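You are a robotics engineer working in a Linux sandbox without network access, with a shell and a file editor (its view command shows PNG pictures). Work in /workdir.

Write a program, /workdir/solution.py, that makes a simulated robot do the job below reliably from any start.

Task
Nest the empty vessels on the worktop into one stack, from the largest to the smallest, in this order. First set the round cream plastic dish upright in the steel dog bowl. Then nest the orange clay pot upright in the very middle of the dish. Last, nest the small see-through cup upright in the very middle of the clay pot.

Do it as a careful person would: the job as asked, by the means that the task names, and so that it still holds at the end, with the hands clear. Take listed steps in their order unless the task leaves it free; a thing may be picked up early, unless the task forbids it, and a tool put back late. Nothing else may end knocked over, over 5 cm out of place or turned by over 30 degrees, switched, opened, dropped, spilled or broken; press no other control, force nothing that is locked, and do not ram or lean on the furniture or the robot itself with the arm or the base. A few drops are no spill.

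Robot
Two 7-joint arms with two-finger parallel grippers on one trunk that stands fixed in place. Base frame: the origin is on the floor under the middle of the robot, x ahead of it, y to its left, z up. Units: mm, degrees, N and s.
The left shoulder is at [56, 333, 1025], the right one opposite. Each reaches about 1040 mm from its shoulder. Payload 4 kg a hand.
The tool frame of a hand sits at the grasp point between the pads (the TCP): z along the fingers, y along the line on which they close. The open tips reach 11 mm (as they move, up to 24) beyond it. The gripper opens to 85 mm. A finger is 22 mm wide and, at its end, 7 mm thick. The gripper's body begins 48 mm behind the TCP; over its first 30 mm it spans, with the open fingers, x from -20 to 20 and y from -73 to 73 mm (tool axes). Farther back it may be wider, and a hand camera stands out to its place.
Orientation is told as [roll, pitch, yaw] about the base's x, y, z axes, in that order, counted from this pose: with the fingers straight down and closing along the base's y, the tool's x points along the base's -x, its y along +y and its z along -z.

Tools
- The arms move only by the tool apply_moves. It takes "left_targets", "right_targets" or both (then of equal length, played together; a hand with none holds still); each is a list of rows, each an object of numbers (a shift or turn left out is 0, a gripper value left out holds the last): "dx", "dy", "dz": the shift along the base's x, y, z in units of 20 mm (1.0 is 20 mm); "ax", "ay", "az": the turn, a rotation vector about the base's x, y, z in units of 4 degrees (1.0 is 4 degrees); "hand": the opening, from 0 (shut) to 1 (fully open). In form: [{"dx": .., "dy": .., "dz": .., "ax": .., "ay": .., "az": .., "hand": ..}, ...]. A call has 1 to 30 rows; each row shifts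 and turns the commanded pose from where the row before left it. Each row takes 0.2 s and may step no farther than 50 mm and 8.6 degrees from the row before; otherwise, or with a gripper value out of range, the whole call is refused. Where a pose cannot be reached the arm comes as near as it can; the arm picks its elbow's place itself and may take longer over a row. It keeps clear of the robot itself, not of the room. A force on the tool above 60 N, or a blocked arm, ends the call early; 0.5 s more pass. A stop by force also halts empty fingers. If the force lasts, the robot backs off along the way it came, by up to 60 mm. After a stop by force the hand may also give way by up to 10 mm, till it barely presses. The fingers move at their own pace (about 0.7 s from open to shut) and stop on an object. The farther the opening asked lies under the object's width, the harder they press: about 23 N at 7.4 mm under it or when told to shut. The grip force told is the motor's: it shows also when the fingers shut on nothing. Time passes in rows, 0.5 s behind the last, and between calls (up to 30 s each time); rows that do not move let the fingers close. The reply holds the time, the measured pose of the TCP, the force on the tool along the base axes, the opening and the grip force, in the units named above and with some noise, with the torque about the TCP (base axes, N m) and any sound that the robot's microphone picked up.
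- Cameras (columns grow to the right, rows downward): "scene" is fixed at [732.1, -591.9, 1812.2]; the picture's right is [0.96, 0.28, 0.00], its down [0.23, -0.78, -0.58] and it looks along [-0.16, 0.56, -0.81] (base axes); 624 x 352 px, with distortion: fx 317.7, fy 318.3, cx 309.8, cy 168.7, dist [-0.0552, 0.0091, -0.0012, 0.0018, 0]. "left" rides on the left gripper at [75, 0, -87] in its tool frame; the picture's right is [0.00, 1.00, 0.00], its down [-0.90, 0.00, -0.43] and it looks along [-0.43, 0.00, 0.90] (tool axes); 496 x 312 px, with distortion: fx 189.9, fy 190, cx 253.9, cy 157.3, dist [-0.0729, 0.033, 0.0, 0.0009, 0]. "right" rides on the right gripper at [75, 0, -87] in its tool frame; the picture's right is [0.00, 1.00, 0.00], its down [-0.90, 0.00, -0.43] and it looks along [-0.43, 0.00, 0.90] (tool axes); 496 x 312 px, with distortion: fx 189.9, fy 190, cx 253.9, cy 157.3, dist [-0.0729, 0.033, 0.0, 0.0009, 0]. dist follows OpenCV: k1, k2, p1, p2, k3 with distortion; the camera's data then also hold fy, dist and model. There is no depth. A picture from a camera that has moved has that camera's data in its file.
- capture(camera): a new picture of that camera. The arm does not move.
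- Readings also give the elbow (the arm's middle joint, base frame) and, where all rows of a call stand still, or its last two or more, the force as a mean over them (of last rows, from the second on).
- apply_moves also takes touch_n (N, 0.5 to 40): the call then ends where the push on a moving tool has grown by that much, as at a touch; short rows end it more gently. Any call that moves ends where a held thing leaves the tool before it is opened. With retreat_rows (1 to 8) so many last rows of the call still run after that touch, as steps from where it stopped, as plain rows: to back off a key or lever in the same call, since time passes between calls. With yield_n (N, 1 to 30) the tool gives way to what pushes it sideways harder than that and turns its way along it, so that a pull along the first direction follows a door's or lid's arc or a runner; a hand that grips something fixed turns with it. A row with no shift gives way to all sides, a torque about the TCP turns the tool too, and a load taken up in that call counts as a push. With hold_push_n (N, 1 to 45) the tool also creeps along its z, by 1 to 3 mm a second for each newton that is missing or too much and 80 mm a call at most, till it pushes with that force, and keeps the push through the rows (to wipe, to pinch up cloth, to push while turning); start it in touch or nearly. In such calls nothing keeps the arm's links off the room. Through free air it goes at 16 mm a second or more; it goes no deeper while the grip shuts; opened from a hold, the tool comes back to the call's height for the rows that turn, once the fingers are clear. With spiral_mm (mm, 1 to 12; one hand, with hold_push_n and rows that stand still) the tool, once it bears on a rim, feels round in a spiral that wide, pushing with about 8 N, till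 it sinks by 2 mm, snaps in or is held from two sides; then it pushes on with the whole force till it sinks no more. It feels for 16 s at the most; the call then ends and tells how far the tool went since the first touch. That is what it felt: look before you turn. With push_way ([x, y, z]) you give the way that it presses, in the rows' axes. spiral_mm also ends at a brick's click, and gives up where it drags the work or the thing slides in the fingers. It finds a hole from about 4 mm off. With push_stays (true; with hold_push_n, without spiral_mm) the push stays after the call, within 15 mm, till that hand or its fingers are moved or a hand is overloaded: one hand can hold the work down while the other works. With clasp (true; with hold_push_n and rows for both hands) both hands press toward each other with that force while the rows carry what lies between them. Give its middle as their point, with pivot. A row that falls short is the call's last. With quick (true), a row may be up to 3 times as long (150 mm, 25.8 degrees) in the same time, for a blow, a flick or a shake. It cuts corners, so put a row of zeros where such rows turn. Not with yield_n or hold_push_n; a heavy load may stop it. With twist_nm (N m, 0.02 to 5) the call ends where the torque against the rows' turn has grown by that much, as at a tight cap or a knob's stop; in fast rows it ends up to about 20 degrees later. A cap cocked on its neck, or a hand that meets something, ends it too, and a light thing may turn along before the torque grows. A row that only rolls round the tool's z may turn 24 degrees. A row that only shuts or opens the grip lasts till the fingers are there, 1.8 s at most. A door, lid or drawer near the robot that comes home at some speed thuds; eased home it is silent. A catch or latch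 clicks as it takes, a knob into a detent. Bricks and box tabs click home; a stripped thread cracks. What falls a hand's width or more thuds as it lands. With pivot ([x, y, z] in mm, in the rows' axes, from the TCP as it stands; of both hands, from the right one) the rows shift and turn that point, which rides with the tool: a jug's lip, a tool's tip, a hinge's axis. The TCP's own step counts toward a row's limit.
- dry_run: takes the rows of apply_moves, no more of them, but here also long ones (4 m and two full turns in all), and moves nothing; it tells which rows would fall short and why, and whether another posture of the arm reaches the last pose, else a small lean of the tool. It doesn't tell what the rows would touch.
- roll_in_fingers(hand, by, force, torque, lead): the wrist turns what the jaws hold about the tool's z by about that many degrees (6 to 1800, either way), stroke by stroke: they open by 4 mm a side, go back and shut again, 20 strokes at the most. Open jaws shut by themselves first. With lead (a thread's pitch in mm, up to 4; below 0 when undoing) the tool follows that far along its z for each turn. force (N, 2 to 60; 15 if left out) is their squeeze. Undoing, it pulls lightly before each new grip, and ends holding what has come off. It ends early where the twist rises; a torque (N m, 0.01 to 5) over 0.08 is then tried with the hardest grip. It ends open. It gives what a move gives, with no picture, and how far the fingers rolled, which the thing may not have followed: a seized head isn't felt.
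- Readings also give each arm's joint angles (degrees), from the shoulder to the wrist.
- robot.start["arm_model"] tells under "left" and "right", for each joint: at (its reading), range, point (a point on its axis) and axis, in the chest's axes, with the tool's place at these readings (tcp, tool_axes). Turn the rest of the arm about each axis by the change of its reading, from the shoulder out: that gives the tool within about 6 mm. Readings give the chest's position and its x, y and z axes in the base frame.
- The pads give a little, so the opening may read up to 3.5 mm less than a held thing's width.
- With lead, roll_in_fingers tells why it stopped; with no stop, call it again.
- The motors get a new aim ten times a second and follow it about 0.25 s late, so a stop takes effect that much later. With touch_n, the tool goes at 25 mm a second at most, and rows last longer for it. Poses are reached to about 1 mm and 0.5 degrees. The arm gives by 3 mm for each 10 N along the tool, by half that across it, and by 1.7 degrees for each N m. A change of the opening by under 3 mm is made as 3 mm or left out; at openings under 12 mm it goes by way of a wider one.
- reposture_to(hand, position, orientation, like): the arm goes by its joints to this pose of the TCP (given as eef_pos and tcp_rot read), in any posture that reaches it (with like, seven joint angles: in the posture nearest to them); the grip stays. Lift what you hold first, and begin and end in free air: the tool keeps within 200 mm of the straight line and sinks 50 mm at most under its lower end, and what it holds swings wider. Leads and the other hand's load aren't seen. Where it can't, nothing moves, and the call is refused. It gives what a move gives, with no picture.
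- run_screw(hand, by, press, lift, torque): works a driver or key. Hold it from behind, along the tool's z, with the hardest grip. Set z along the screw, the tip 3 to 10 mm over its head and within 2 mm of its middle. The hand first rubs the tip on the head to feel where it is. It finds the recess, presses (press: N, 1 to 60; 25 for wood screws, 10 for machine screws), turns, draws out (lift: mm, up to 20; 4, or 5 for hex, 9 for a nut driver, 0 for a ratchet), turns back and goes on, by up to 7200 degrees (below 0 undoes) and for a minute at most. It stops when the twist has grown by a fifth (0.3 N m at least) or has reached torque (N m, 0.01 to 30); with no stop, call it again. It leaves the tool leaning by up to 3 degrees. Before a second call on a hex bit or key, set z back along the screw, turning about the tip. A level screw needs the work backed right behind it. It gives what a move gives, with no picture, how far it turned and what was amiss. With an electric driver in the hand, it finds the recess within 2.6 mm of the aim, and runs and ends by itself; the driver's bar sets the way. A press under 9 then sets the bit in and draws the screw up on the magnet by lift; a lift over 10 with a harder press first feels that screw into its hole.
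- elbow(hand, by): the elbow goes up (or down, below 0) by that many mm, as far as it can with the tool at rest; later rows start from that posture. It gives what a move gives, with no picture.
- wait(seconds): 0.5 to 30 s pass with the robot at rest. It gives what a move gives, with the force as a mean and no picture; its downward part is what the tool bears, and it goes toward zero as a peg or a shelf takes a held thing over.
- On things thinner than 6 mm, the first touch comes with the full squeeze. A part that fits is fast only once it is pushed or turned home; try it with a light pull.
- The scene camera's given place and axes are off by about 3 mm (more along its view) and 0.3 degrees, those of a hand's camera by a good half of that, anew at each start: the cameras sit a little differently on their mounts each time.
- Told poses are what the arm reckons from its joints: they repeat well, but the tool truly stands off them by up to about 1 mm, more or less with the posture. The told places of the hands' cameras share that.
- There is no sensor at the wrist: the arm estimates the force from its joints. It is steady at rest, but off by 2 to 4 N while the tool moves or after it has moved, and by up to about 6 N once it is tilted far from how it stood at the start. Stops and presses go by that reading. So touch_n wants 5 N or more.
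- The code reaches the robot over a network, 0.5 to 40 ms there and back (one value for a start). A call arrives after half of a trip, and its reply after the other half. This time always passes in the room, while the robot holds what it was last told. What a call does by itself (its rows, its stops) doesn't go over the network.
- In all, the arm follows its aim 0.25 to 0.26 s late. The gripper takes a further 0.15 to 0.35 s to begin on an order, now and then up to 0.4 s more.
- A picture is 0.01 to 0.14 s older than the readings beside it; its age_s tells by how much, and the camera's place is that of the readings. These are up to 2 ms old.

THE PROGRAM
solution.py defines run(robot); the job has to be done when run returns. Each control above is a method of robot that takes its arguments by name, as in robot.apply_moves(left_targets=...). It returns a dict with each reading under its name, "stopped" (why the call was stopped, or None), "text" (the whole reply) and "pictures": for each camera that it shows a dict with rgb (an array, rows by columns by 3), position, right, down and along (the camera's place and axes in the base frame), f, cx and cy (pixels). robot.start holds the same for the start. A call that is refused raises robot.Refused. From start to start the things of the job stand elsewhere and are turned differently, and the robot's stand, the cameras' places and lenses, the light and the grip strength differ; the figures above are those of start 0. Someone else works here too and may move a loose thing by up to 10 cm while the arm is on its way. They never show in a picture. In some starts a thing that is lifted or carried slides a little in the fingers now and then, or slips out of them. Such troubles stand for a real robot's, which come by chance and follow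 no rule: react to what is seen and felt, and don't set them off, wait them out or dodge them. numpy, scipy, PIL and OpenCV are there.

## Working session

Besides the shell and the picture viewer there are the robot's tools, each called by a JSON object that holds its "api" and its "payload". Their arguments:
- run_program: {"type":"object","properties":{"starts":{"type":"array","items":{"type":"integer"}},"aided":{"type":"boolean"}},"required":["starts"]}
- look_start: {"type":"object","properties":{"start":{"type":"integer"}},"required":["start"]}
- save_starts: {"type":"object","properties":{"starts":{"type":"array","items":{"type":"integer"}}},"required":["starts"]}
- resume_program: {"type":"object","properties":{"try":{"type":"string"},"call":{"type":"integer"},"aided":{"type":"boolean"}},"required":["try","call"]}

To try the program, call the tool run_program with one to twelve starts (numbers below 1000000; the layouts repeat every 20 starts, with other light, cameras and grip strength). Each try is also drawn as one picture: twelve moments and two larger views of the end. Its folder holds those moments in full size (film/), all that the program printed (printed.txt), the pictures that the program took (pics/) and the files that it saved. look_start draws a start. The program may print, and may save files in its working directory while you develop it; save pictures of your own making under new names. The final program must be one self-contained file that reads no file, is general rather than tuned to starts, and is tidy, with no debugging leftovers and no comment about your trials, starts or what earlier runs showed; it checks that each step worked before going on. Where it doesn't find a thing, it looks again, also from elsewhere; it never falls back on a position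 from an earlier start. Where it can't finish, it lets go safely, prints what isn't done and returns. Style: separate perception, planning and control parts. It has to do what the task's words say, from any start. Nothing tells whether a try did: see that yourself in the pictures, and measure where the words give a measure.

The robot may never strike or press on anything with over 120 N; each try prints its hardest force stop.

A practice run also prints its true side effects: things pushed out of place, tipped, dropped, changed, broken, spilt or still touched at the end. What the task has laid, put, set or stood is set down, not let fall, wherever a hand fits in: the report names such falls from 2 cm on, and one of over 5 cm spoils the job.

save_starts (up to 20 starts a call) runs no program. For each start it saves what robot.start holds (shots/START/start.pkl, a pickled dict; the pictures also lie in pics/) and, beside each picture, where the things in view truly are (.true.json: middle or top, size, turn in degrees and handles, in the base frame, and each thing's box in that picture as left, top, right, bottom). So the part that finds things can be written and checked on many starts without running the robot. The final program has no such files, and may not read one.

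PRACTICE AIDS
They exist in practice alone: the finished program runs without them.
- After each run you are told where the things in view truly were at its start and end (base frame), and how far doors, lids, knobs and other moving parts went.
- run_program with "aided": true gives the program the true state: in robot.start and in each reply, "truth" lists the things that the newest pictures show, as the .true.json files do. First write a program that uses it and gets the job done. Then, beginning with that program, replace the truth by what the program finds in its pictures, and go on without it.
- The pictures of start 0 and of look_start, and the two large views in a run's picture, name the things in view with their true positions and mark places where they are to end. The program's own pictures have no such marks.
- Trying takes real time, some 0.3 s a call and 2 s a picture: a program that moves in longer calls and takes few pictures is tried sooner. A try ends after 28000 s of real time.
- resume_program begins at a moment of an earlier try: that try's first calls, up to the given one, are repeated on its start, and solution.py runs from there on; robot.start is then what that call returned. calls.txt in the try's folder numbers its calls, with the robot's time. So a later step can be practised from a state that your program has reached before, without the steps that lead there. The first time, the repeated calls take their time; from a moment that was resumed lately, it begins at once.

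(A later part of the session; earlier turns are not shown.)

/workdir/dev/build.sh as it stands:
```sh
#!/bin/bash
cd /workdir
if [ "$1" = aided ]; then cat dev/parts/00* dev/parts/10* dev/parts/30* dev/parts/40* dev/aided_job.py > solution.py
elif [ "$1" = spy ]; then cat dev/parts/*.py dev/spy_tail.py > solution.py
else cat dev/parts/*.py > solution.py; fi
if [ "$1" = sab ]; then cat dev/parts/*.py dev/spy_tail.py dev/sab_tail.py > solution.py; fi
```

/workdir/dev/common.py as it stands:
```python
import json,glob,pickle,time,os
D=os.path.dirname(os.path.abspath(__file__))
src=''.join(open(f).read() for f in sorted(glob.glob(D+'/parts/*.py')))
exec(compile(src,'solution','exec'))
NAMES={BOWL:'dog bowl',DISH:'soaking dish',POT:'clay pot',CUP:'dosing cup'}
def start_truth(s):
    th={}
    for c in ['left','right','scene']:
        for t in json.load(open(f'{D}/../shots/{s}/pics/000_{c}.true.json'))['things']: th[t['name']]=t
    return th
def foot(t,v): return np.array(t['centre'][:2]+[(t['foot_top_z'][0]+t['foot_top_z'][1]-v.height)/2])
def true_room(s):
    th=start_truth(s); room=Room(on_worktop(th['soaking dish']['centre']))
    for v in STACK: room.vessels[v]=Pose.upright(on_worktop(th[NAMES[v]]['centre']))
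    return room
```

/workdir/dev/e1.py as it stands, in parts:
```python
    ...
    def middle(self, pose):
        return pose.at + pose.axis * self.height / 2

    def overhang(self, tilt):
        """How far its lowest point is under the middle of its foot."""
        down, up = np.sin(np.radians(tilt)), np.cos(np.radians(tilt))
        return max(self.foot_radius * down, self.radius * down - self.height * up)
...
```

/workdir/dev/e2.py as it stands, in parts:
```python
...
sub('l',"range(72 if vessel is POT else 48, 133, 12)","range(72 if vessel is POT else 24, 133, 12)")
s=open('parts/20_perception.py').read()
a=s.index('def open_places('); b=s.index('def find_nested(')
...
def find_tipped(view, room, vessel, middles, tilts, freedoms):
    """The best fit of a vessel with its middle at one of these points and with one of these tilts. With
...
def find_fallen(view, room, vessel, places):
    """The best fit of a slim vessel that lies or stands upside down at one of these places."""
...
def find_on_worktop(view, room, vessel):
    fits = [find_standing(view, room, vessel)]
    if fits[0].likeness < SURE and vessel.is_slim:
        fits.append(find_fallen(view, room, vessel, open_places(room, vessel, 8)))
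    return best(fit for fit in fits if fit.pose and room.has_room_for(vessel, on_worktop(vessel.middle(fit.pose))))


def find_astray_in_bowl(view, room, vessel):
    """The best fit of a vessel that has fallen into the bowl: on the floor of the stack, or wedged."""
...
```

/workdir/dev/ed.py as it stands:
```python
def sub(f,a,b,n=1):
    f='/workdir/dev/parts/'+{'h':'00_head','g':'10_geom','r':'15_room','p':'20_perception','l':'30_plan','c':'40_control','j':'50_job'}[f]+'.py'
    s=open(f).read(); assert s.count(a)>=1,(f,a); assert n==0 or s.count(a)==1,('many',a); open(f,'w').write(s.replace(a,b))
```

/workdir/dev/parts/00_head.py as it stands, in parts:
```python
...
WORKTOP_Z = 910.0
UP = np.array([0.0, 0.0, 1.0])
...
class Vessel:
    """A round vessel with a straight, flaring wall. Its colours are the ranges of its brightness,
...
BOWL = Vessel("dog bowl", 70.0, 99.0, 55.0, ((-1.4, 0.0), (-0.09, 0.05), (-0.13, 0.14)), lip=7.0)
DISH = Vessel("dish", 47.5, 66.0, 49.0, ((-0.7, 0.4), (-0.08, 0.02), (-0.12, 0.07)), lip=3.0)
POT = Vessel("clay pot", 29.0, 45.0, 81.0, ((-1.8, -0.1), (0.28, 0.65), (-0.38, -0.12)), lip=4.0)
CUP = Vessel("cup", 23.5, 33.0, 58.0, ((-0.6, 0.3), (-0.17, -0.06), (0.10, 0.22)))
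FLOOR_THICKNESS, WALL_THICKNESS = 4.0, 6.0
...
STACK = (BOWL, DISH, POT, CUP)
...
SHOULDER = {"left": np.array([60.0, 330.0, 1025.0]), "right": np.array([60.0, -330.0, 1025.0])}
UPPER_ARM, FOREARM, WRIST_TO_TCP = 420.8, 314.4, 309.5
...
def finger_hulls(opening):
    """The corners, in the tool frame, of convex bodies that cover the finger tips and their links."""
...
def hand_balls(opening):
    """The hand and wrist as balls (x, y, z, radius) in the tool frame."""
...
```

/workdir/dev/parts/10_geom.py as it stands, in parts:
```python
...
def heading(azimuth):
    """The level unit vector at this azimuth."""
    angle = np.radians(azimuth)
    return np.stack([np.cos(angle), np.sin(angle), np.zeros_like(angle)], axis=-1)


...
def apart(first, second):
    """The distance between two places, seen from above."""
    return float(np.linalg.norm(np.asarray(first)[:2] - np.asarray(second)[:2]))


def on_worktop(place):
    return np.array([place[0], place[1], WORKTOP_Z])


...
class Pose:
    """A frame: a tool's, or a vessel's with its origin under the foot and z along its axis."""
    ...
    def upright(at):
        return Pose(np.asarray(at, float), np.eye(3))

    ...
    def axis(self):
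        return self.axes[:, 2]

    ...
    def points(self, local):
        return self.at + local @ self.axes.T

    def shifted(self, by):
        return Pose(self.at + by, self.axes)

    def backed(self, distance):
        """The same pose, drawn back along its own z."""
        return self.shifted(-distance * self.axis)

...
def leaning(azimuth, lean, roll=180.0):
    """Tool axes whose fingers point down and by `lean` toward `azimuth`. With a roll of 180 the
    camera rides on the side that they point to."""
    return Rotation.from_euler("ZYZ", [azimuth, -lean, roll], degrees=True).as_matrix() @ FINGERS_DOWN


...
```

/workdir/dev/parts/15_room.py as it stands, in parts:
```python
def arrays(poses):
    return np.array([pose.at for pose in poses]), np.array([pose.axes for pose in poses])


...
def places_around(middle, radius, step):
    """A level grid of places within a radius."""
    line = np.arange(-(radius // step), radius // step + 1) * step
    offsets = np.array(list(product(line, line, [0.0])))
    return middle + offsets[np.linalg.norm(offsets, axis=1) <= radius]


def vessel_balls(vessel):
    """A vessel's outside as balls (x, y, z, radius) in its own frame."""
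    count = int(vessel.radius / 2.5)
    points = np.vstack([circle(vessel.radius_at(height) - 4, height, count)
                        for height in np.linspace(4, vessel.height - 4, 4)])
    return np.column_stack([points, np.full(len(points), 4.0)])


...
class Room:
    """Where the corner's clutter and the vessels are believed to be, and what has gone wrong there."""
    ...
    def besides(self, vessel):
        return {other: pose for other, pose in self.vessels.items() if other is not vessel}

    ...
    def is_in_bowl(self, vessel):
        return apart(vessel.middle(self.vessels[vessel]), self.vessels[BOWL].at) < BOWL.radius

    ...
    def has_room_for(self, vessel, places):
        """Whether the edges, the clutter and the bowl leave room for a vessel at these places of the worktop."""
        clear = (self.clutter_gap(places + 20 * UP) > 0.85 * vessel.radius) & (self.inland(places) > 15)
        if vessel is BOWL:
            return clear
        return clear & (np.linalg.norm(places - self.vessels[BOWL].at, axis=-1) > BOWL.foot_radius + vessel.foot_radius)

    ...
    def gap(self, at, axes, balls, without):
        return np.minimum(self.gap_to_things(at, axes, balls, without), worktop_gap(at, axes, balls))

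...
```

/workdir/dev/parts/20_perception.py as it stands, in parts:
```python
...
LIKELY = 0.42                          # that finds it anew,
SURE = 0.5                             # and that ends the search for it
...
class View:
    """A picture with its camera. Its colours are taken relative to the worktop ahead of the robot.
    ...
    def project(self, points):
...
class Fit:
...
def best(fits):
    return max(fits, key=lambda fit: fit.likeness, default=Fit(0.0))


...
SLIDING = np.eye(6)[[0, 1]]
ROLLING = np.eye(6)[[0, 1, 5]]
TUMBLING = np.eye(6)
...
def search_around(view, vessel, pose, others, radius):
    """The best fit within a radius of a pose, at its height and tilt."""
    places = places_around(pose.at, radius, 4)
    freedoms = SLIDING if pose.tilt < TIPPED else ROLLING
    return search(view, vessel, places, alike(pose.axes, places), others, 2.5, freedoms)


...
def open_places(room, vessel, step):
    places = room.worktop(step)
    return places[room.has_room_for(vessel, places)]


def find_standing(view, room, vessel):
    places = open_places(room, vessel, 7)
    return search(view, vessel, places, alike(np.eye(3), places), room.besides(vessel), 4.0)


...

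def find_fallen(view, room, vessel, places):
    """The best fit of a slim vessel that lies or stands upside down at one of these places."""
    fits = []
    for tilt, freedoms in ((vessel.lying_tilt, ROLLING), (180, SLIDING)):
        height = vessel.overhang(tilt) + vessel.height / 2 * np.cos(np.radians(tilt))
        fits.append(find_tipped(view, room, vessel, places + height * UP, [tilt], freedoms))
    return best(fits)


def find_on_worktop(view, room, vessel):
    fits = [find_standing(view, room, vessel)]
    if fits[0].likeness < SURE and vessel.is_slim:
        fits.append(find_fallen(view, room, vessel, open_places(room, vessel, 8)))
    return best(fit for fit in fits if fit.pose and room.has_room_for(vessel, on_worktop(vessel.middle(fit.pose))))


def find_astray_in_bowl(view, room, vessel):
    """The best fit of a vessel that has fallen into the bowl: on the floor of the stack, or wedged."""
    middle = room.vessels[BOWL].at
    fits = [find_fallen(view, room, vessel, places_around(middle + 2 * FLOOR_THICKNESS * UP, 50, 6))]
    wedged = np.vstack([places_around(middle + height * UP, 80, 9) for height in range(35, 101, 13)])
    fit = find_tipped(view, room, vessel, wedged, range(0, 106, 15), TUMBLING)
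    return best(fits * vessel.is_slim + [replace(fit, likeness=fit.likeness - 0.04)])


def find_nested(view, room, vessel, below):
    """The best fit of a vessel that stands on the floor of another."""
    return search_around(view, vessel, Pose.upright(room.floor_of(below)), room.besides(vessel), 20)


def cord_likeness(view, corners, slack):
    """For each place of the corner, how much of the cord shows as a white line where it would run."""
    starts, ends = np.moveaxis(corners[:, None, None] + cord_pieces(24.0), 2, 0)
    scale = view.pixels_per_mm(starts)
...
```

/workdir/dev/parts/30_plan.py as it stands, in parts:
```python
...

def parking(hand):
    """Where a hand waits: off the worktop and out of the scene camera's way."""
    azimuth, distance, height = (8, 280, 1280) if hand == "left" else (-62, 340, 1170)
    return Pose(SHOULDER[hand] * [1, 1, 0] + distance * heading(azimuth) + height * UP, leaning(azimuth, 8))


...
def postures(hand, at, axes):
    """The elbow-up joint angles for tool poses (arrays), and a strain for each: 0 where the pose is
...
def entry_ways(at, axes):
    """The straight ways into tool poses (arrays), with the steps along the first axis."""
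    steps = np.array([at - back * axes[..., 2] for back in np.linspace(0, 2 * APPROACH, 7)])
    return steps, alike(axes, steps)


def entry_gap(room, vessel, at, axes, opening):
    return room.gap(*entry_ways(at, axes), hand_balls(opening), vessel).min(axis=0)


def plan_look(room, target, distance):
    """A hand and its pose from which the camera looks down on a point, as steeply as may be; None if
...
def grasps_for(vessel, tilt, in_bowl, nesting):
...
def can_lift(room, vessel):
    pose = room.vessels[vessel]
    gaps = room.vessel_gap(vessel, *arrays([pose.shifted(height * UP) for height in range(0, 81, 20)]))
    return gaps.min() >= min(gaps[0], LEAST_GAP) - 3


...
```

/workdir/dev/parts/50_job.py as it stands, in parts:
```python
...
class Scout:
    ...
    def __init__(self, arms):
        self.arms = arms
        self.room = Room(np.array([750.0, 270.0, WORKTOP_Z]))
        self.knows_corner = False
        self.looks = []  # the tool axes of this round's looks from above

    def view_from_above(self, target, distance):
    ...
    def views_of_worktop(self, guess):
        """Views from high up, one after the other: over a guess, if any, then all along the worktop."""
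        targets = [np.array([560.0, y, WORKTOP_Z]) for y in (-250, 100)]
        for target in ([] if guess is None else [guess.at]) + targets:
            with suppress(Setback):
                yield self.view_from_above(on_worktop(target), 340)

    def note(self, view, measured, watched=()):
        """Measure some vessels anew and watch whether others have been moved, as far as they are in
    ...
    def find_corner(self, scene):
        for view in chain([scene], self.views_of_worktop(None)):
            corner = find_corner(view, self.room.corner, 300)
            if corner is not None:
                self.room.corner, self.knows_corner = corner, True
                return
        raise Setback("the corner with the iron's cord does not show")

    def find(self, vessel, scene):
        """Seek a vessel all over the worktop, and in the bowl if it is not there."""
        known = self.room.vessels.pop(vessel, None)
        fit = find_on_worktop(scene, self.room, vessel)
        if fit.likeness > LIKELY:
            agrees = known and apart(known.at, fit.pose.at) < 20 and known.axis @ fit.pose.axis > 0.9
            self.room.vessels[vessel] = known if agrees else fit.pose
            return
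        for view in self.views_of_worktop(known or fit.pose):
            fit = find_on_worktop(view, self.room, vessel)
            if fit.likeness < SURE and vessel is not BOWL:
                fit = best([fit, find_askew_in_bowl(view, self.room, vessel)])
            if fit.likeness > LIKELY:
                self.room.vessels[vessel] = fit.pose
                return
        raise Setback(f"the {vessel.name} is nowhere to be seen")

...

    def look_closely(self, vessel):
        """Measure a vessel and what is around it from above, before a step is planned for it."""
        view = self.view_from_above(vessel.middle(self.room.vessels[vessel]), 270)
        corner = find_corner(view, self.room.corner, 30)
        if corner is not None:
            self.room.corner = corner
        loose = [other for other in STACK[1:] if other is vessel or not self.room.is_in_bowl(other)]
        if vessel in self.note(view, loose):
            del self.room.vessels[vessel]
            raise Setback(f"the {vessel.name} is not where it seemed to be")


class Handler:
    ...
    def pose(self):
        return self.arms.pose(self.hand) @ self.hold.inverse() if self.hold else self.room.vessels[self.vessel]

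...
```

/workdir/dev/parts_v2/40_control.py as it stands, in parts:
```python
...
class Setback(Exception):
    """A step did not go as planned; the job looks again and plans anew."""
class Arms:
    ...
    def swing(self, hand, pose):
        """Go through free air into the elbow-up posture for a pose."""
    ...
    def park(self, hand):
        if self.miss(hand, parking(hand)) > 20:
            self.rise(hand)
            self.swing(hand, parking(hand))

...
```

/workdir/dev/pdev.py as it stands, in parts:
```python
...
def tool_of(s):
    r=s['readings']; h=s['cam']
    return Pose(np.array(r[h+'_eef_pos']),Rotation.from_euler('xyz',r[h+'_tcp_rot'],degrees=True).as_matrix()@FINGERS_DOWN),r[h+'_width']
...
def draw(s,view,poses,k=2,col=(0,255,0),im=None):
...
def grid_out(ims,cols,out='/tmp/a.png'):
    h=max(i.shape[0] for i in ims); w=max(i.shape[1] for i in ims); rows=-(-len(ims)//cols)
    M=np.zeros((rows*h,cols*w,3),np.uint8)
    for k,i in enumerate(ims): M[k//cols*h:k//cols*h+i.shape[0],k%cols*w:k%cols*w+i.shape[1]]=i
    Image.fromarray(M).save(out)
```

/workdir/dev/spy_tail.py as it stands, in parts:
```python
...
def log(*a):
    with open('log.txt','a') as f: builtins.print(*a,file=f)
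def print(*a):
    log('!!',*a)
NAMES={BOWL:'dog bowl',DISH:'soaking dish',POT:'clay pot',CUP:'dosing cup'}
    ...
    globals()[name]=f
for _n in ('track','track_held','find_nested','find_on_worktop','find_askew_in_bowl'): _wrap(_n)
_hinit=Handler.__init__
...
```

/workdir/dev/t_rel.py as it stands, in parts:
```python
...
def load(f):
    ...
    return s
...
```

View /tmp/a.png

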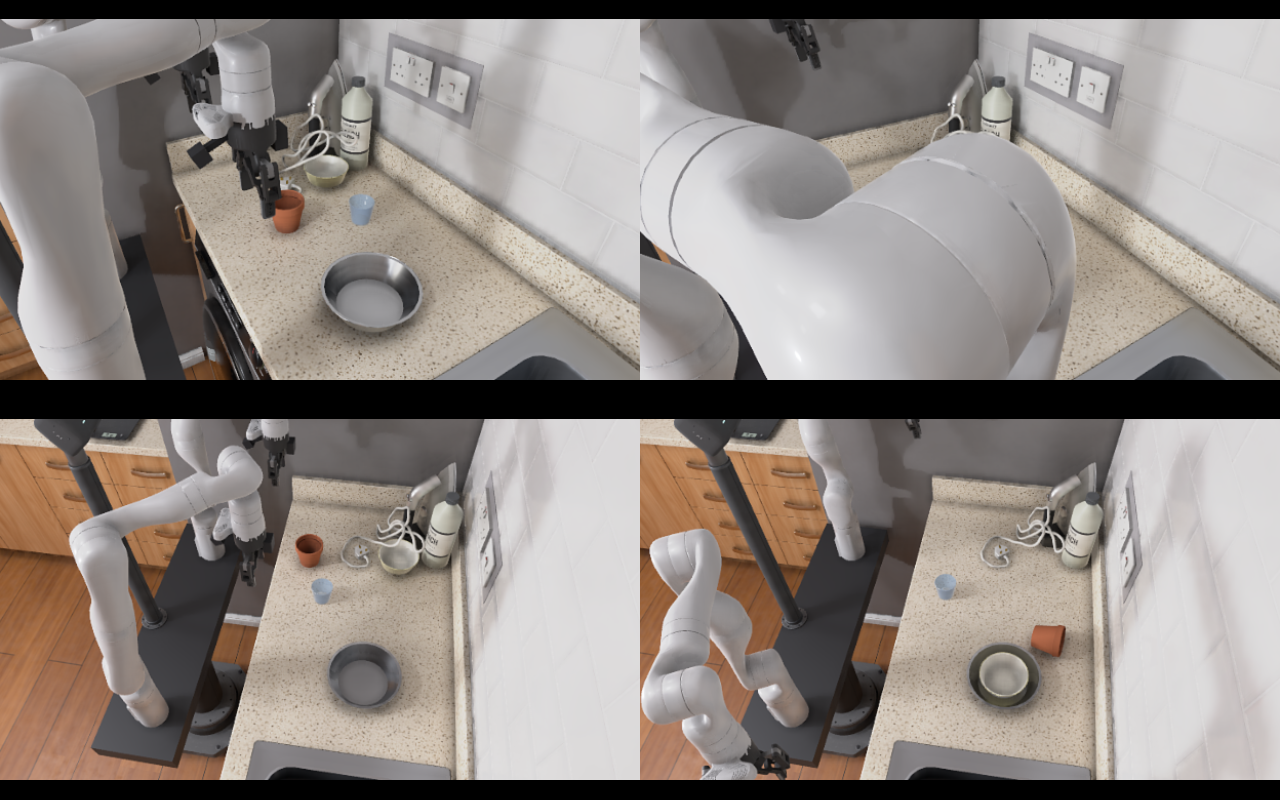

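```bash
cd /workdir/dev; cat > e3.py <<'EOF'
from ed import sub
sub('l','''def parking(hand):
    """Where a hand waits: off the worktop and out of the scene camera's way."""
    azimuth, distance, height = (8, 280, 1280) if hand == "left" else (-62, 340, 1170)
    return Pose(SHOULDER[hand] * [1, 1, 0] + distance * heading(azimuth) + height * UP, leaning(azimuth, 8))
''','''def parking(hand, swung=0.0):
    """Where a hand waits, off the worktop; it may be swung on about its shoulder."""
    azimuth, distance, height = (8 + swung, 280, 1280) if hand == "left" else (-62 - swung, 340, 1170)
    return Pose(SHOULDER[hand] * [1, 1, 0] + distance * heading(azimuth) + height * UP, leaning(azimuth, 8))
''')
s=open('parts/50_job.py').read()
a=s.index('    def find(self, vessel, scene):'); b=s.index('    def look_closely(')
s=s[:a]+'''    def sightings(self, vessel, scene, over_bowl, guess):
        """The best fits of a vessel in one view after the other."""
        if vessel not in self.doubted:
            fit = find_on_worktop(scene, self.room, vessel)
            guess = guess or fit.pose
            yield fit
        self.doubted.discard(vessel)
        if over_bowl:
            yield find_astray_in_bowl(over_bowl, self.room, vessel)
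        for view in self.views_of_worktop(guess):
            yield find_on_worktop(view, self.room, vessel)

    def find(self, vessel, scene, over_bowl=None):
        """Seek a vessel all over the worktop and in the bowl."""
        known = self.room.vessels.pop(vessel, None)
        for fit in self.sightings(vessel, scene, over_bowl, known):
            if fit.likeness > LIKELY:
                agrees = known and apart(known.at, fit.pose.at) < 20 and known.axis @ fit.pose.axis > 0.9
                self.room.vessels[vessel] = known if agrees else fit.pose
                return
        raise Setback(f"the {vessel.name} is nowhere to be seen")

    def confirm(self, vessel, view, others=()):
        """Measure a vessel, and others with it, in a view from above that has to show it."""
        if vessel in self.note(view, [vessel, *others]):
            del self.room.vessels[vessel]
            self.doubted.add(vessel)
            raise Setback(f"the {vessel.name} is not where it seemed to be")

    def inspect_stack(self, view):
        """The vessels that stand in the bowl in their order."""
        stack = [BOWL]
        for vessel in STACK[1:]:
            fit = find_nested(view, self.room, vessel, stack[-1])
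            if fit.likeness < LIKELY:
                break
            self.room.vessels[vessel] = fit.pose
            stack.append(vessel)
        return stack

    def survey(self):
        """Find all the vessels. Returns those that are stacked, from the bowl up."""
        self.looks.clear()
        scene = self.view_of_scene()
        if not self.knows_corner:
            self.find_corner(scene)
        self.find(BOWL, scene)
        over_bowl = self.view_from_above(self.room.vessels[BOWL].at + BOWL.height * UP, 230)
        self.confirm(BOWL, over_bowl)
        stack = self.inspect_stack(over_bowl)
        seen_from_afar = search_around(scene, BOWL, self.room.vessels[BOWL], {}, 28)
        if seen_from_afar.likeness > LIKELY:
            scene.eye += self.room.vessels[BOWL].at - seen_from_afar.pose.at
        for vessel in (POT, CUP, DISH):
            if vessel not in stack:
                self.find(vessel, scene, over_bowl)
        return stack

'''+s[b:]
open('parts/50_job.py','w').write(s)
sub('j','''        loose = [other for other in STACK[1:] if other is vessel or not self.room.is_in_bowl(other)]
        if vessel in self.note(view, loose):
            del self.room.vessels[vessel]
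            raise Setback(f"the {vessel.name} is not where it seemed to be")
''','''        self.confirm(vessel, view, [other for other in self.room.besides(vessel) if not self.room.is_in_bowl(other)])
''')
sub('j','''        self.looks = []  # the tool axes of this round's looks from above
''','''        self.looks = []       # the tool axes of this round's looks and grasps
        self.doubted = set()  # vessels that were not where the scene camera seemed to show them

    def view_of_scene(self):
        """The fixed camera's view, with the arms out of its way."""
        for hand in SHOULDER:
            self.arms.park(hand)
        scene = self.arms.view("scene")
        if np.linalg.norm(scene.eye - parking("right").backed(WRIST_TO_TCP).at) < 280:
            with suppress(Setback):
                self.arms.swing("right", parking("right", swung=40))
                scene = self.arms.view("scene")
            self.arms.park("right")
        return scene
''')
sub('j','''        targets = [np.array([560.0, y, WORKTOP_Z]) for y in (-250, 100)]
''','''        targets = [np.array([x, y, WORKTOP_Z]) for x, y in product((660, 460), (130, -70, -270))]
''')
EOF
python3 e3.py; sed -i "s/'find_askew_in_bowl')/'find_astray_in_bowl')/" spy_tail.py
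python3 - <<'EOF'
from common import *
for s in range(0,20,4):
    r=true_room(s); out=[]
    for x,y in product((660, 460), (130, -70, -270)):
        g=Room(np.array([750.0, 270.0, WORKTOP_Z])); l=plan_look(g,np.array([x,y,910.]),340)
        out.append(l and (l[0][0],int(180-l[1].tilt),int(r.gap(l[1].at,l[1].axes,hand_balls(85),None))))
    print(s,r.corner[:2],out)
print(np.array([true_room(s).corner for s in range(20)]).min(0),np.array([true_room(s).corner for s in range(20)]).max(0))
EOF
```

```text
0 [795. 275.] [('l', 9, 39), ('r', 9, 39), ('r', 9, 39), ('l', 10, 39), ('l', 9, 39), ('r', 10, 39)]
4 [695. 275.] [('l', 9, 39), ('r', 9, 39), ('r', 9, 39), ('l', 10, 39), ('l', 9, 39), ('r', 10, 39)]
8 [745. 225.] [('l', 9, 39), ('r', 9, 39), ('r', 9, 39), ('l', 10, 39), ('l', 9, 39), ('r', 10, 39)]
12 [695. 225.] [('l', 9, 39), ('r', 9, 39), ('r', 9, 39), ('l', 10, 39), ('l', 9, 39), ('r', 10, 39)]
16 [745. 225.] [('l', 9, 39), ('r', 9, 39), ('r', 9, 39), ('l', 10, 39), ('l', 9, 39), ('r', 10, 39)]
[695. 225. 910.] [845. 325. 910.]
```

```bash
cd /workdir/dev; cat > t_astray.py <<'EOF'
from t_rel import *
def mview(s):
    if s['cam']=='scene': return View(s['pic'])
    t,w=tool_of(s); return View(s['pic'],[t.points(b) for b in finger_hulls(w)],s['mounts'][s['cam']][1])
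def job(f):
    s=load(f); view=mview(s); T=s['truth']; out=[]
    room=Room(s['room'][0]); up={v:Pose.upright(p) for v,p in s['feet'].items() if T[NAMES[v]]['tilt']<5}
    for v in STACK[1:]:
        t=T[NAMES[v]]; inb=apart(t['centre'],up[BOWL].at)<90
        if inb and v in up: continue
        room.vessels={u:p for u,p in up.items() if u is not v}; t0=time.time()
        fit=(find_astray_in_bowl if 'inspect' in f else find_on_worktop)(view,room,v)
        e=v.middle(fit.pose)-t['centre'] if fit.pose else np.full(3,999.)
        out.append((s['name'],v.name[-3:],t['tilt'],inb,round(fit.likeness,2),fit.pose and round(fit.pose.tilt),e.round().astype(int).tolist(),round(time.time()-t0,1)))
    return out
if __name__=='__main__':
    F=[]
    for d in sorted(glob.glob('../runs/017_*')):
        for pat in ('inspect','survey','look_closely'):
            G=sorted(glob.glob(d+f'/snap_*{pat}*')); F+=G[:2]+G[-4:-1]
    R=sum(Pool(2).map(job,F),[])
    for r in R:
        wrong=np.abs(r[6][:2]).max()>25
        if (r[2]>10 and (r[3] or 'inspect' not in r[0])) or (wrong and r[4]>.25): print(r[0][:14],*r[1:],'WRONG' if wrong else '')
    print('max time',max(r[7] for r in R),np.mean([r[7] for r in R]))
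EOF
time python3 t_astray.py
```

```text
54_002_left_in ish 0 False 0.46 10 [-321, -399, 87] 22.7 WRONG
54_010_left_in ish 0 False 0.37 4 [-320, -406, 85] 21.7 WRONG
54_067_left_in pot 78 True 0.53 79 [1, 2, 9] 9.0 
54_070_right_i pot 78 True 0.54 77 [1, -2, 11] 9.4 
54_073_left_in pot 78 True 0.54 80 [2, 2, 7] 9.5 
54_066_scene_s pot 78 True 0.17 0 [-43, 111, -6] 0.6 WRONG
54_066_scene_s cup 82 False 0.56 81 [-4, -4, 0] 0.6 
54_069_scene_s pot 78 True 0.17 0 [-42, 117, -6] 0.7 WRONG
54_069_scene_s cup 82 False 0.56 81 [-4, -3, 0] 0.6 
54_072_scene_s pot 78 True 0.17 0 [-42, 117, -6] 0.7 WRONG
54_072_scene_s cup 82 False 0.56 81 [-4, -3, 0] 0.6 
54_065_left_lo pot 78 True 0.11 0 [-58, 165, -6] 0.6 WRONG
54_065_left_lo cup 82 False 0.11 0 [-355, 22, 1] 0.5 WRONG
54_068_left_lo pot 78 True 0.0 None [999, 999, 999] 0.6 WRONG
54_068_left_lo cup 82 False 0.12 0 [-358, 18, 1] 0.5 WRONG
54_071_right_l pot 78 True 0.15 0 [-36, -96, -6] 0.6 WRONG
54_071_right_l cup 82 False 0.13 0 [-356, 18, 1] 0.5 WRONG
55_018_right_i ish 0 False 0.3 7 [-156, -452, 87] 22.5 WRONG
55_026_right_i ish 0 False 0.46 8 [-158, -455, 79] 21.9 WRONG
55_109_scene_s pot 180 False 0.0 0 [217, -328, 0] 0.6 WRONG
55_115_scene_s pot 180 False 0.0 0 [291, -292, 0] 0.6 WRONG
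55_122_scene_s pot 180 False 0.0 0 [210, -321, 0] 0.6 WRONG
55_108_left_lo pot 180 False 0.47 180 [0, 2, 0] 1.1 
55_114_right_l pot 180 False 0.49 180 [1, 0, 0] 0.9 
56_002_right_i ish 0 False 0.42 1 [-171, -445, 75] 23.6 WRONG
56_009_right_i ish 0 False 0.34 9 [-186, -293, 82] 22.3 WRONG
56_041_right_l pot 80 False 0.55 79 [0, -1, -1] 1.1 
57_002_right_i ish 0 False 0.3 34 [-70, -433, 80] 21.7 WRONG
57_009_right_i ish 0 False 0.33 17 [-53, -313, 89] 21.5 WRONG
57_062_scene_s pot 80 False 0.7 79 [-5, -1, -1] 0.9 
57_065_scene_s pot 80 False 0.7 79 [-5, -1, -1] 0.9 
57_068_scene_s pot 80 False 0.7 79 [-4, 0, -1] 0.9 
57_061_right_l pot 80 False 0.63 79 [0, 0, -1] 1.0 
57_064_right_l pot 80 False 0.62 79 [1, 0, -1] 1.0 
57_067_right_l pot 80 False 0.64 79 [1, 1, -1] 1.1 
58_002_left_in ish 0 False 0.26 34 [-298, -525, 82] 20.2 WRONG
58_010_left_in ish 0 False 0.38 7 [-307, -396, 84] 20.5 WRONG
58_064_scene_s pot 80 False 0.7 79 [-3, -3, -1] 1.0 
58_067_scene_s pot 80 False 0.7 79 [-3, -3, -1] 0.9 
58_070_scene_s pot 80 False 0.7 79 [-3, -2, -1] 1.0 
58_063_left_lo pot 80 False 0.55 79 [2, 0, -1] 1.0 
58_066_right_l pot 80 False 0.55 79 [0, 0, -1] 1.0 
58_069_right_l pot 80 False 0.56 79 [0, 0, -1] 1.0 
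59_002_right_i ish 0 False 0.54 5 [-64, -554, 80] 21.8 WRONG
59_009_right_i ish 0 False 0.57 5 [-130, -410, 80] 22.5 WRONG
59_069_right_i pot 78 True 0.63 82 [0, 1, 8] 10.3 
59_073_right_i pot 78 True 0.6 83 [-3, 0, 8] 10.5 
59_077_right_i pot 78 True 0.62 83 [-2, 3, 9] 10.1 
59_068_scene_s pot 78 True 0.12 0 [-256, 156, -6] 0.7 WRONG
59_072_scene_s pot 78 True 0.13 0 [-256, 104, -6] 0.7 WRONG
59_076_scene_s pot 78 True 0.12 0 [-256, 157, -6] 0.8 WRONG
59_067_right_l pot 78 True 0.0 None [999, 999, 999] 0.7 WRONG
59_071_right_l pot 78 True 0.0 None [999, 999, 999] 0.6 WRONG
59_075_right_l pot 78 True 0.0 None [999, 999, 999] 0.7 WRONG
max time 23.6 2.677725118483412
real	4m52.521s
user	8m35.480s
sys	0m48.293s
```

```bash
cd /workdir/dev; cat > t1.py <<'EOF'
from t_astray import *
ims=[]
for f in ['../runs/017_start58/snap_072_right_look_closely.pkl','../runs/017_start59/snap_077_right_inspect_stack.pkl','../runs/017_start54/snap_076_right_inspect_stack.pkl']:
    s=load(f); view=mview(s); T=s['truth']; room=Room(s['room'][0]); room.vessels={v:Pose.upright(p) for v,p in s['feet'].items() if T[NAMES[v]]['tilt']<5}
    fit=find_fallen(view,room,POT,places_around(room.vessels[BOWL].at+8*UP,50,6)) if 'insp' in f else find_on_worktop(view,room,POT)
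    print(fit.likeness,POT.middle(fit.pose).round(1),T['clay pot'])
    im=draw(s,view,{POT:fit.pose},k=5); c=(view.project(POT.middle(fit.pose))*5).astype(int); ims.append(im[c[1]-280:c[1]+280,c[0]-280:c[0]+280])
grid_out(ims,3)
EOF
python3 t1.py
```

```text
0.5546627473831176 [521.1 -90.7 946.3] {'name': 'clay pot', 'centre': [521.0, -91.0, 947.0], 'size': [90.0, 90.0, 81.0], 'yaw': 72.0, 'tilt': 80, 'foot_top_z': [882.0, 1012.0]}
0.4927350115776062 [ 621.9 -268.4  954.3] {'name': 'clay pot', 'centre': [619.0, -271.0, 956.0], 'size': [90.0, 90.0, 81.0], 'yaw': 23.0, 'tilt': 78, 'foot_top_z': [893.0, 1018.0]}
0.4300058913230896 [ 420.3 -184.1  954.3] {'name': 'clay pot', 'centre': [421.0, -183.0, 956.0], 'size': [90.0, 90.0, 81.0], 'yaw': -174.0, 'tilt': 78, 'foot_top_z': [894.0, 1018.0]}
```

View /tmp/a.png

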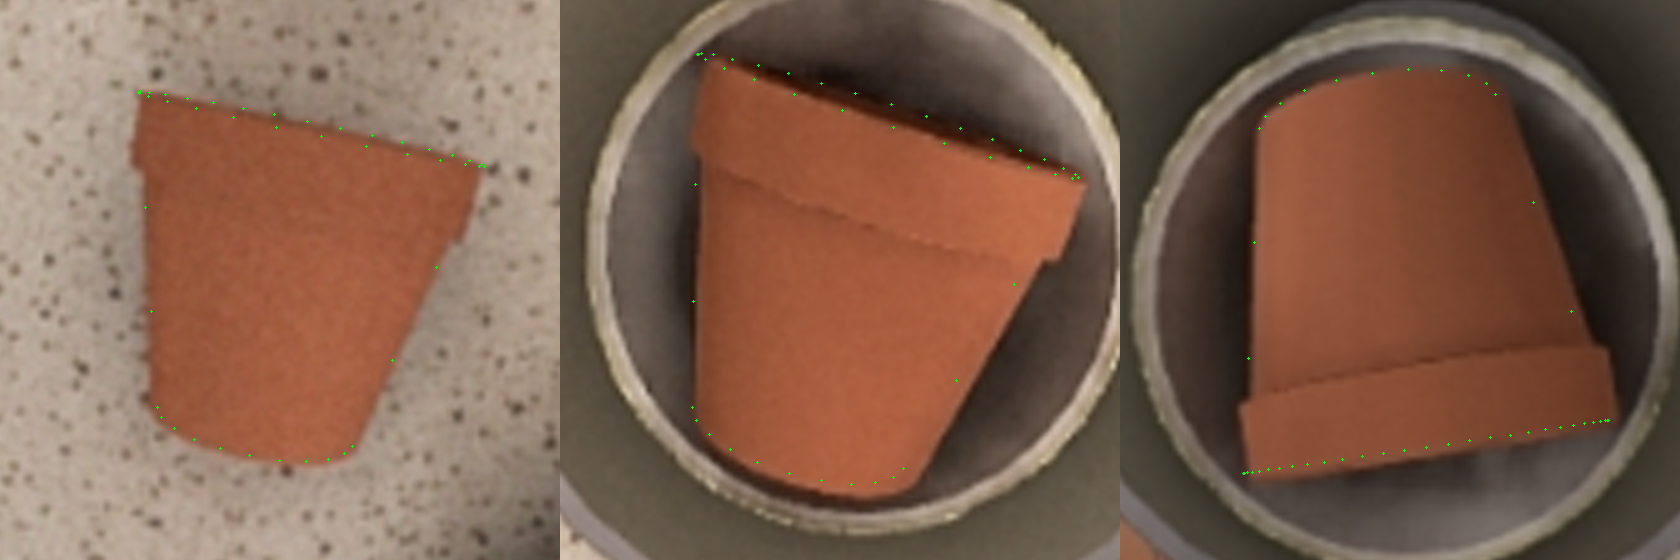

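```bash
cd /workdir/dev; cat t_track.py | head -30; cat > e4.py <<'EOF'
from ed import sub
sub('h','Vessel("clay pot", 29.0,','Vessel("clay pot", 30.5,')
sub('p','''    fits = [find_fallen(view, room, vessel, places_around(middle + 2 * FLOOR_THICKNESS * UP, 50, 6))]
    wedged = np.vstack([places_around(middle + height * UP, 80, 9) for height in range(35, 101, 13)])
    fit = find_tipped(view, room, vessel, wedged, range(0, 106, 15), TUMBLING)
    return best(fits * vessel.is_slim + [replace(fit, likeness=fit.likeness - 0.04)])
''','''    floor = places_around(middle + 2 * FLOOR_THICKNESS * UP, 50, 6)
    fallen = find_fallen(view, room, vessel, floor) if vessel.is_slim else Fit(0.0)
    spread = BOWL.radius - vessel.foot_radius
    middles = np.vstack([places_around(middle + height * UP, spread, 9) for height in range(35, 101, 13)])
    wedged = find_tipped(view, room, vessel, middles, range(0, 106 if vessel.is_slim else 61, 15), TUMBLING)
    rests = wedged.pose and room.gap(wedged.pose.at, wedged.pose.axes, vessel_balls(vessel), vessel) < 10
    return wedged if rests and wedged.likeness > fallen.likeness + 0.08 else fallen
''')
EOF
python3 e4.py; sed -i "s/for pat in ('inspect','survey','look_closely')/for pat in ('inspect',)/" t_astray.py; time python3 t_astray.py
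```

```text
from t_rel import *
from t_col import true_pose
CAL=pickle.load(open('cal.pkl','rb'))
def cal_view(f,s):
    key=(f.split('/')[-2],s['cam']); p=dict(s['pic'])
    if key in CAL: p['position']=np.array(p['position'])+np.column_stack([p['right'],p['down'],p['along']])@CAL[key][1]
    s['pic']=p; return view_of(s),key in CAL
def job(f):
    s=load(f); out=[]
    if s['cam']=='scene': return out
    view,ok=cal_view(f,s)
    if not ok: return out
    rng=np.random.default_rng(1); P={v:Pose.upright(foot(s['truth'][NAMES[v]],v)) for v in STACK if NAMES[v] in s['truth']}; tool,w=tool_of(s)
    for v,p in P.items():
        oth={u:q for u,q in P.items() if u is not v}; sight=share_in_sight(view,v,p,oth)
        if sight<0.15: continue
        held=s['tag'] in('grip','carry','line_up','lower_into','put_back') and np.linalg.norm(tool.at-p.at-v.height*UP)<v.radius+12 and (v is not BOWL)
        fit=search_around(view,v,p,oth,8); false=[]
        for a in (0,120,240):
            q=search_around(view,v,p.shifted(45*heading(a+rng.uniform(0,120))),oth,8)
            if apart(q.pose.at,p.at)>20 and share_in_sight(view,v,q.pose,oth)>0.3: false.append(q.likeness)
        out.append(dict(n=s['name'],v=v.name,tag=s['tag'],held=held,sight=sight,L=fit.likeness,e=apart(fit.pose.at,p.at),false=max(false,default=0),steep=unit(view.eye-p.at-v.height*UP)[2],tilt=s['truth'][NAMES[v]]['tilt']))
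    return out
if __name__=='__main__':
    F=[f for f in sorted(glob.glob('../runs/01[2-3]_*/snap_*.pkl')) if int(f.split('snap_')[1][:3])<(62 if '43' not in f and '46' not in f else 12)]
    R=sum(Pool(2).map(job,F),[]); pickle.dump(R,open('/tmp/track.pkl','wb'))
    np.set_printoptions(precision=2,suppress=True,linewidth=200)
    for v in STACK:
        for nm,c in (('held',lambda r:r['held']),('steep>.7 sight>.6',lambda r:not r['held'] and r['steep']>.7 and r['sight']>.6),('steep>.5 sight.3-.6',lambda r:not r['held'] and r['steep']>.5 and .3<r['sight']<=.6),('flat',lambda r:not r['held'] and r['steep']<=.5 and r['sight']>.3),('sight<.3',lambda r:not r['held'] and r['sight']<=.3)):
            r=[x for x in R if x['v']==v.name and c(x)]
54_067_left_in pot 78 True 0.59 79 [1, 1, 6] 9.4 
54_070_right_i pot 78 True 0.6 77 [1, -2, 7] 10.9 
54_073_left_in pot 78 True 0.59 79 [2, 1, 7] 11.0 
59_069_right_i pot 78 True 0.66 82 [0, 2, 6] 10.8 
59_073_right_i pot 78 True 0.63 82 [-2, 0, 6] 10.8 
59_077_right_i pot 78 True 0.65 82 [-1, 2, 7] 11.4 
max time 12.2 4.635714285714286
real	2m45.715s
user	4m50.841s
sys	0m32.716s
```

```bash
cd /workdir/dev; cat > e5.py <<'EOF'
from ed import sub
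s=open('parts/20_perception.py').read()
a=s.index('def find_fallen('); b=s.index('def find_nested(')
s=s[:a]+'''def find_on_worktop(view, room, vessel):
    """The best fit of a vessel that stands on the worktop, or that lies or is upside down there."""
    fits = [find_standing(view, room, vessel)]
    if fits[0].likeness < SURE and vessel.is_slim:
        for tilt, freedoms in ((vessel.lying_tilt, ROLLING), (180, SLIDING)):
            height = vessel.overhang(tilt) + vessel.height / 2 * np.cos(np.radians(tilt))
            fits.append(find_tipped(view, room, vessel, open_places(room, vessel, 8) + height * UP, [tilt], freedoms))
    return best(fit for fit in fits if fit.pose and room.has_room_for(vessel, on_worktop(vessel.middle(fit.pose))))


def find_astray_in_bowl(view, room, vessel):
    """The best fit of a vessel that has fallen into the bowl, lowered onto what it rests on."""
    spread = BOWL.radius - vessel.foot_radius
    middles = np.vstack([places_around(room.vessels[BOWL].at + height * UP, spread, 9) for height in range(35, 114, 13)])
    tilts = [*range(0, 106, 15), 180] if vessel.is_slim else range(0, 61, 15)
    fit = find_tipped(view, room, vessel, middles, tilts, TUMBLING)
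    for drop in range(13 if fit.pose else 0):
        pose = fit.pose.shifted(-drop * UP)
        if room.gap(pose.at, pose.axes, vessel_balls(vessel), vessel) < -2:
            return replace(fit, pose=pose)
    return Fit(0.0)


'''+s[b:]
open('parts/20_perception.py','w').write(s)
EOF
python3 e5.py; sed -i "s/G\[:2\]+G\[-4:-1\]/G[:1]+G[-3:-1]/" t_astray.py; time python3 t_astray.py; ./build.sh spy
```

```text
54_070_right_i pot 78 True 0.6 77 [1, -2, 3] 11.0 
54_073_left_in pot 78 True 0.59 79 [2, 1, 1] 11.8 
59_073_right_i pot 78 True 0.63 82 [-2, 0, 1] 10.0 
59_077_right_i pot 78 True 0.65 82 [-1, 2, 2] 9.4 
max time 12.6 4.7375
real	1m53.053s
user	2m55.441s
sys	0m18.119s
```

```bash
cd /workdir/runs; head -5 017_start57/calls.txt | cut -c1-150; python3 - <<'EOF'
import re
for s in (54,55,57,58,59):
    L=open(f'017_start{s}/log.txt').read().split('\n'); k=[i for i,l in enumerate(L) if 'SABOTAGE clay' in l][0]
    j=next(i for i in range(k,len(L)) if 'scene survey' in L[i]); t=[l for l in L[:j] if l.startswith('  t')][-1]
    tt=float(t.split()[0][1:]); print(s,t[:50])
    for l in open(f'017_start{s}/calls.txt'):
        m=re.findall(r'\d+\.\d+',l)
        if m and abs(float(m[0])-tt)<2.5: print('    ',l.strip()[:90])
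EOF
```

```text
1 9.1 s reposture_to
2 16.8 s reposture_to
3 16.8 s capture
4 22.0 s reposture_to
5 22.0 s capture
54   t316.4 survey repo r [ 220 -630 1169] F [-0.4, -
     166 316.4 s reposture_to
     167 316.4 s capture
55   t798.9 survey repo r [ 220 -630 1170] F [2.1, 1.
     347 798.9 s reposture_to
     348 798.9 s capture
57   t238.5 survey repo r [ 219 -630 1170] F [1.1, -2
     123 238.5 s reposture_to
     124 238.5 s capture
58   t227.4 survey repo r [ 220 -631 1170] F [0.6, 1.
     126 227.4 s reposture_to
     127 227.4 s capture
59   t220.4 survey repo r [ 219 -630 1170] F [1.6, 1.
     124 220.4 s reposture_to
     125 220.4 s capture
```

{"api": "resume_program", "payload": {"try": "017_start57", "call": 123, "aided": true}}

```text
start 57: the program ran to its end; ended at 1286 s after 267 calls; force stops 0; side effects: clay pot tipped; picture: runs/018_start57/film.png
truly, at the start (base frame, mm): soaking dish middle [745.0, 225.0, 934.0], turned -90.0 degrees; dog bowl middle [673.0, -217.0, 937.0], turned 116.0 degrees; clay pot middle [459.0, 196.0, 950.0], turned 84.0 degrees; dosing cup middle [521.0, 51.0, 939.0], turned -171.0 degrees; iron plug middle [624.0, 251.0, 925.0], turned -140.0 degrees; washer programme dial middle [355.0, -156.0, 809.0], turned to 0.0 degrees (shut 0.0, open 315.0); washer delay key middle [353.0, -50.0, 790.0], slid to -0.0 (shut 0.0, open 2.0); washer extra rinse key middle [353.0, -2.0, 790.0], slid to -0.0 (shut 0.0, open 2.0); iron cord middle [707.0, 276.0, 991.0]; soap drawer middle [432.0, 207.0, 790.0], slid to 0.0 (shut 0.0, open 190.0); washer spin key middle [353.0, 41.0, 790.0], slid to -0.0 (shut 0.0, open 2.0); washer start key middle [354.0, -246.0, 796.0], slid to -0.0 (shut 0.0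, open 2.0); washer temperature key middle [353.0, 76.0, 790.0], slid to -0.0 (shut 0.0, open 2.0)
truly, at the end (base frame, mm): soaking dish middle [672.0, -218.0, 938.0], turned -53.0 degrees; dog bowl middle [672.0, -219.0, 937.0], turned 115.0 degrees; clay pot middle [785.0, -82.0, 947.0], turned 74.0 degrees; dosing cup middle [465.0, 58.0, 939.0], turned -170.0 degrees
truly, parts that move: washer programme dial turns from 0 (shut) to 315 (open) degrees: 0 at the start, 0 to 0 on the way, 0 at the end; washer delay key slides from 0 (shut) to 2 (open) mm: -0 at the start, -0 to -0 on the way, -0 at the end; washer extra rinse key slides from 0 (shut) to 2 (open) mm: -0 at the start, -0 to -0 on the way, -0 at the end; soap drawer slides from 0 (shut) to 190 (open) mm: 0 at the start, 0 to 0 on the way, 0 at the end; washer spin key slides from 0 (shut) to 2 (open) mm: -0 at the start, -0 to -0 on the way, -0 at the end; washer start key slides from 0 (shut) to 2 (open) mm: -0 at the start, -0 to -0 on the way, -0 at the end; washer temperature key slides from 0 (shut) to 2 (open) mm: -0 at the start, -0 to -0 on the way, -0 at the end; washer spur switch turns from -10 (shut) to 10 (open) degrees: 10 at the start, 10 to 10 on the way, 10 at the end
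```

```bash
cd /workdir/dev; python3 summ.py 018 | cut -c1-200; python3 - <<'EOF'
from t_astray import *
f=sorted(glob.glob('../runs/018_start57/snap_*survey*'))[-1]; s=load(f)
room=Room(s['room'][0],{v:Pose(*s['room'][1][v.name]) for v in STACK}); print(room.corner,{v.name:(p.at.round(),p.axis.round(2)) for v,p in room.vessels.items()})
pose=room.vessels[POT]; G=grasps_for(POT,80,False,False); at,axes=arrays([pose@g.tool for g in G])
gap=np.array([entry_gap(room,POT,a,x,g.loose) for a,x,g in zip(at,axes,G)])
print(can_lift(room,POT),(gap>5).sum())
for h in SHOULDER:
    J,S=postures(h,*entry_ways(at,axes)); S=S.max(0); print(h,(np.isfinite(S)&(gap>5)).sum())
    for k in np.nonzero((gap>5)&(np.array([g.loose for g in G])>80)&(axes[:,2,2]<-.93))[0][:8]: print(J[0,k].round(),round(S[k],2),round(gap[k]),round(180-G[k].tool.tilt),G[k].tool.axes[2,0].round(1))
EOF
```

```text
57 END 1285.5 Cal ! ! ! ! ! ! ! ! ! ! ! ! ! ! ! ! ! ! ! | held 0.34 nest 0.00|0.72 cal 0.0 0.61
       23 no way to get at the clay pot is found.
       1 Not done: the clay pot and what goes into it are not nested as asked.
[741. 221. 910.] {'dog bowl': (array([ 672., -220.,  910.]), array([0., 0., 1.])), 'dish': (array([ 671., -219.,  914.]), array([0., 0., 1.])), 'clay pot': (array([746., -75., 940.]), array([ 0.96, -0.2 ,  0.18])), 'cup': (array([464.,  57., 910.]), array([0., 0., 1.]))}
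True 47
left 12
[ 29.  75.  -0.   0.  -3. 113. 162.] inf 21 72 -1.0
[ 29.  75.  -0.   0.  -3. 113. -18.] inf 19 72 1.0
[ 30.  74.  -0.   0.   1. 102. 161.] inf 17 84 -1.0
[ 30.  74.  -0.   0.   1. 102. -19.] inf 17 84 1.0
[ 32.  73.  -0.   0.   6.  92. 160.] inf 13 96 -1.0
[ 32.  73.  -0.   0.   6.  92. -20.] inf 13 96 1.0
[ 33.  76.  -0.   0.   9. 116. 159.] inf 12 72 -1.0
[ 33.  76.  -0.   0.   9. 116. -21.] inf 12 72 1.0
right 14
[ 18.  74.   0.   0.  -4. 113. 150.] inf 21 72 -1.0
[ 18.  74.   0.   0.  -4. 113. -30.] inf 19 72 1.0
[ 20.  72.   0.   0.   2. 104. 149.] inf 17 84 -1.0
[ 20.  72.   0.   0.   2. 104. -31.] inf 17 84 1.0
[ 23.  62.   0.  23.   9.  81. 145.] inf 13 96 -1.0
[ 23.  62.   0.  23.   9.  81. -35.] inf 13 96 1.0
[ 13.  74.   0.   0. -15. 108. 154.] inf 12 72 -1.0
[ 13.  74.   0.   0. -15. 108. -26.] inf 12 72 1.0
```

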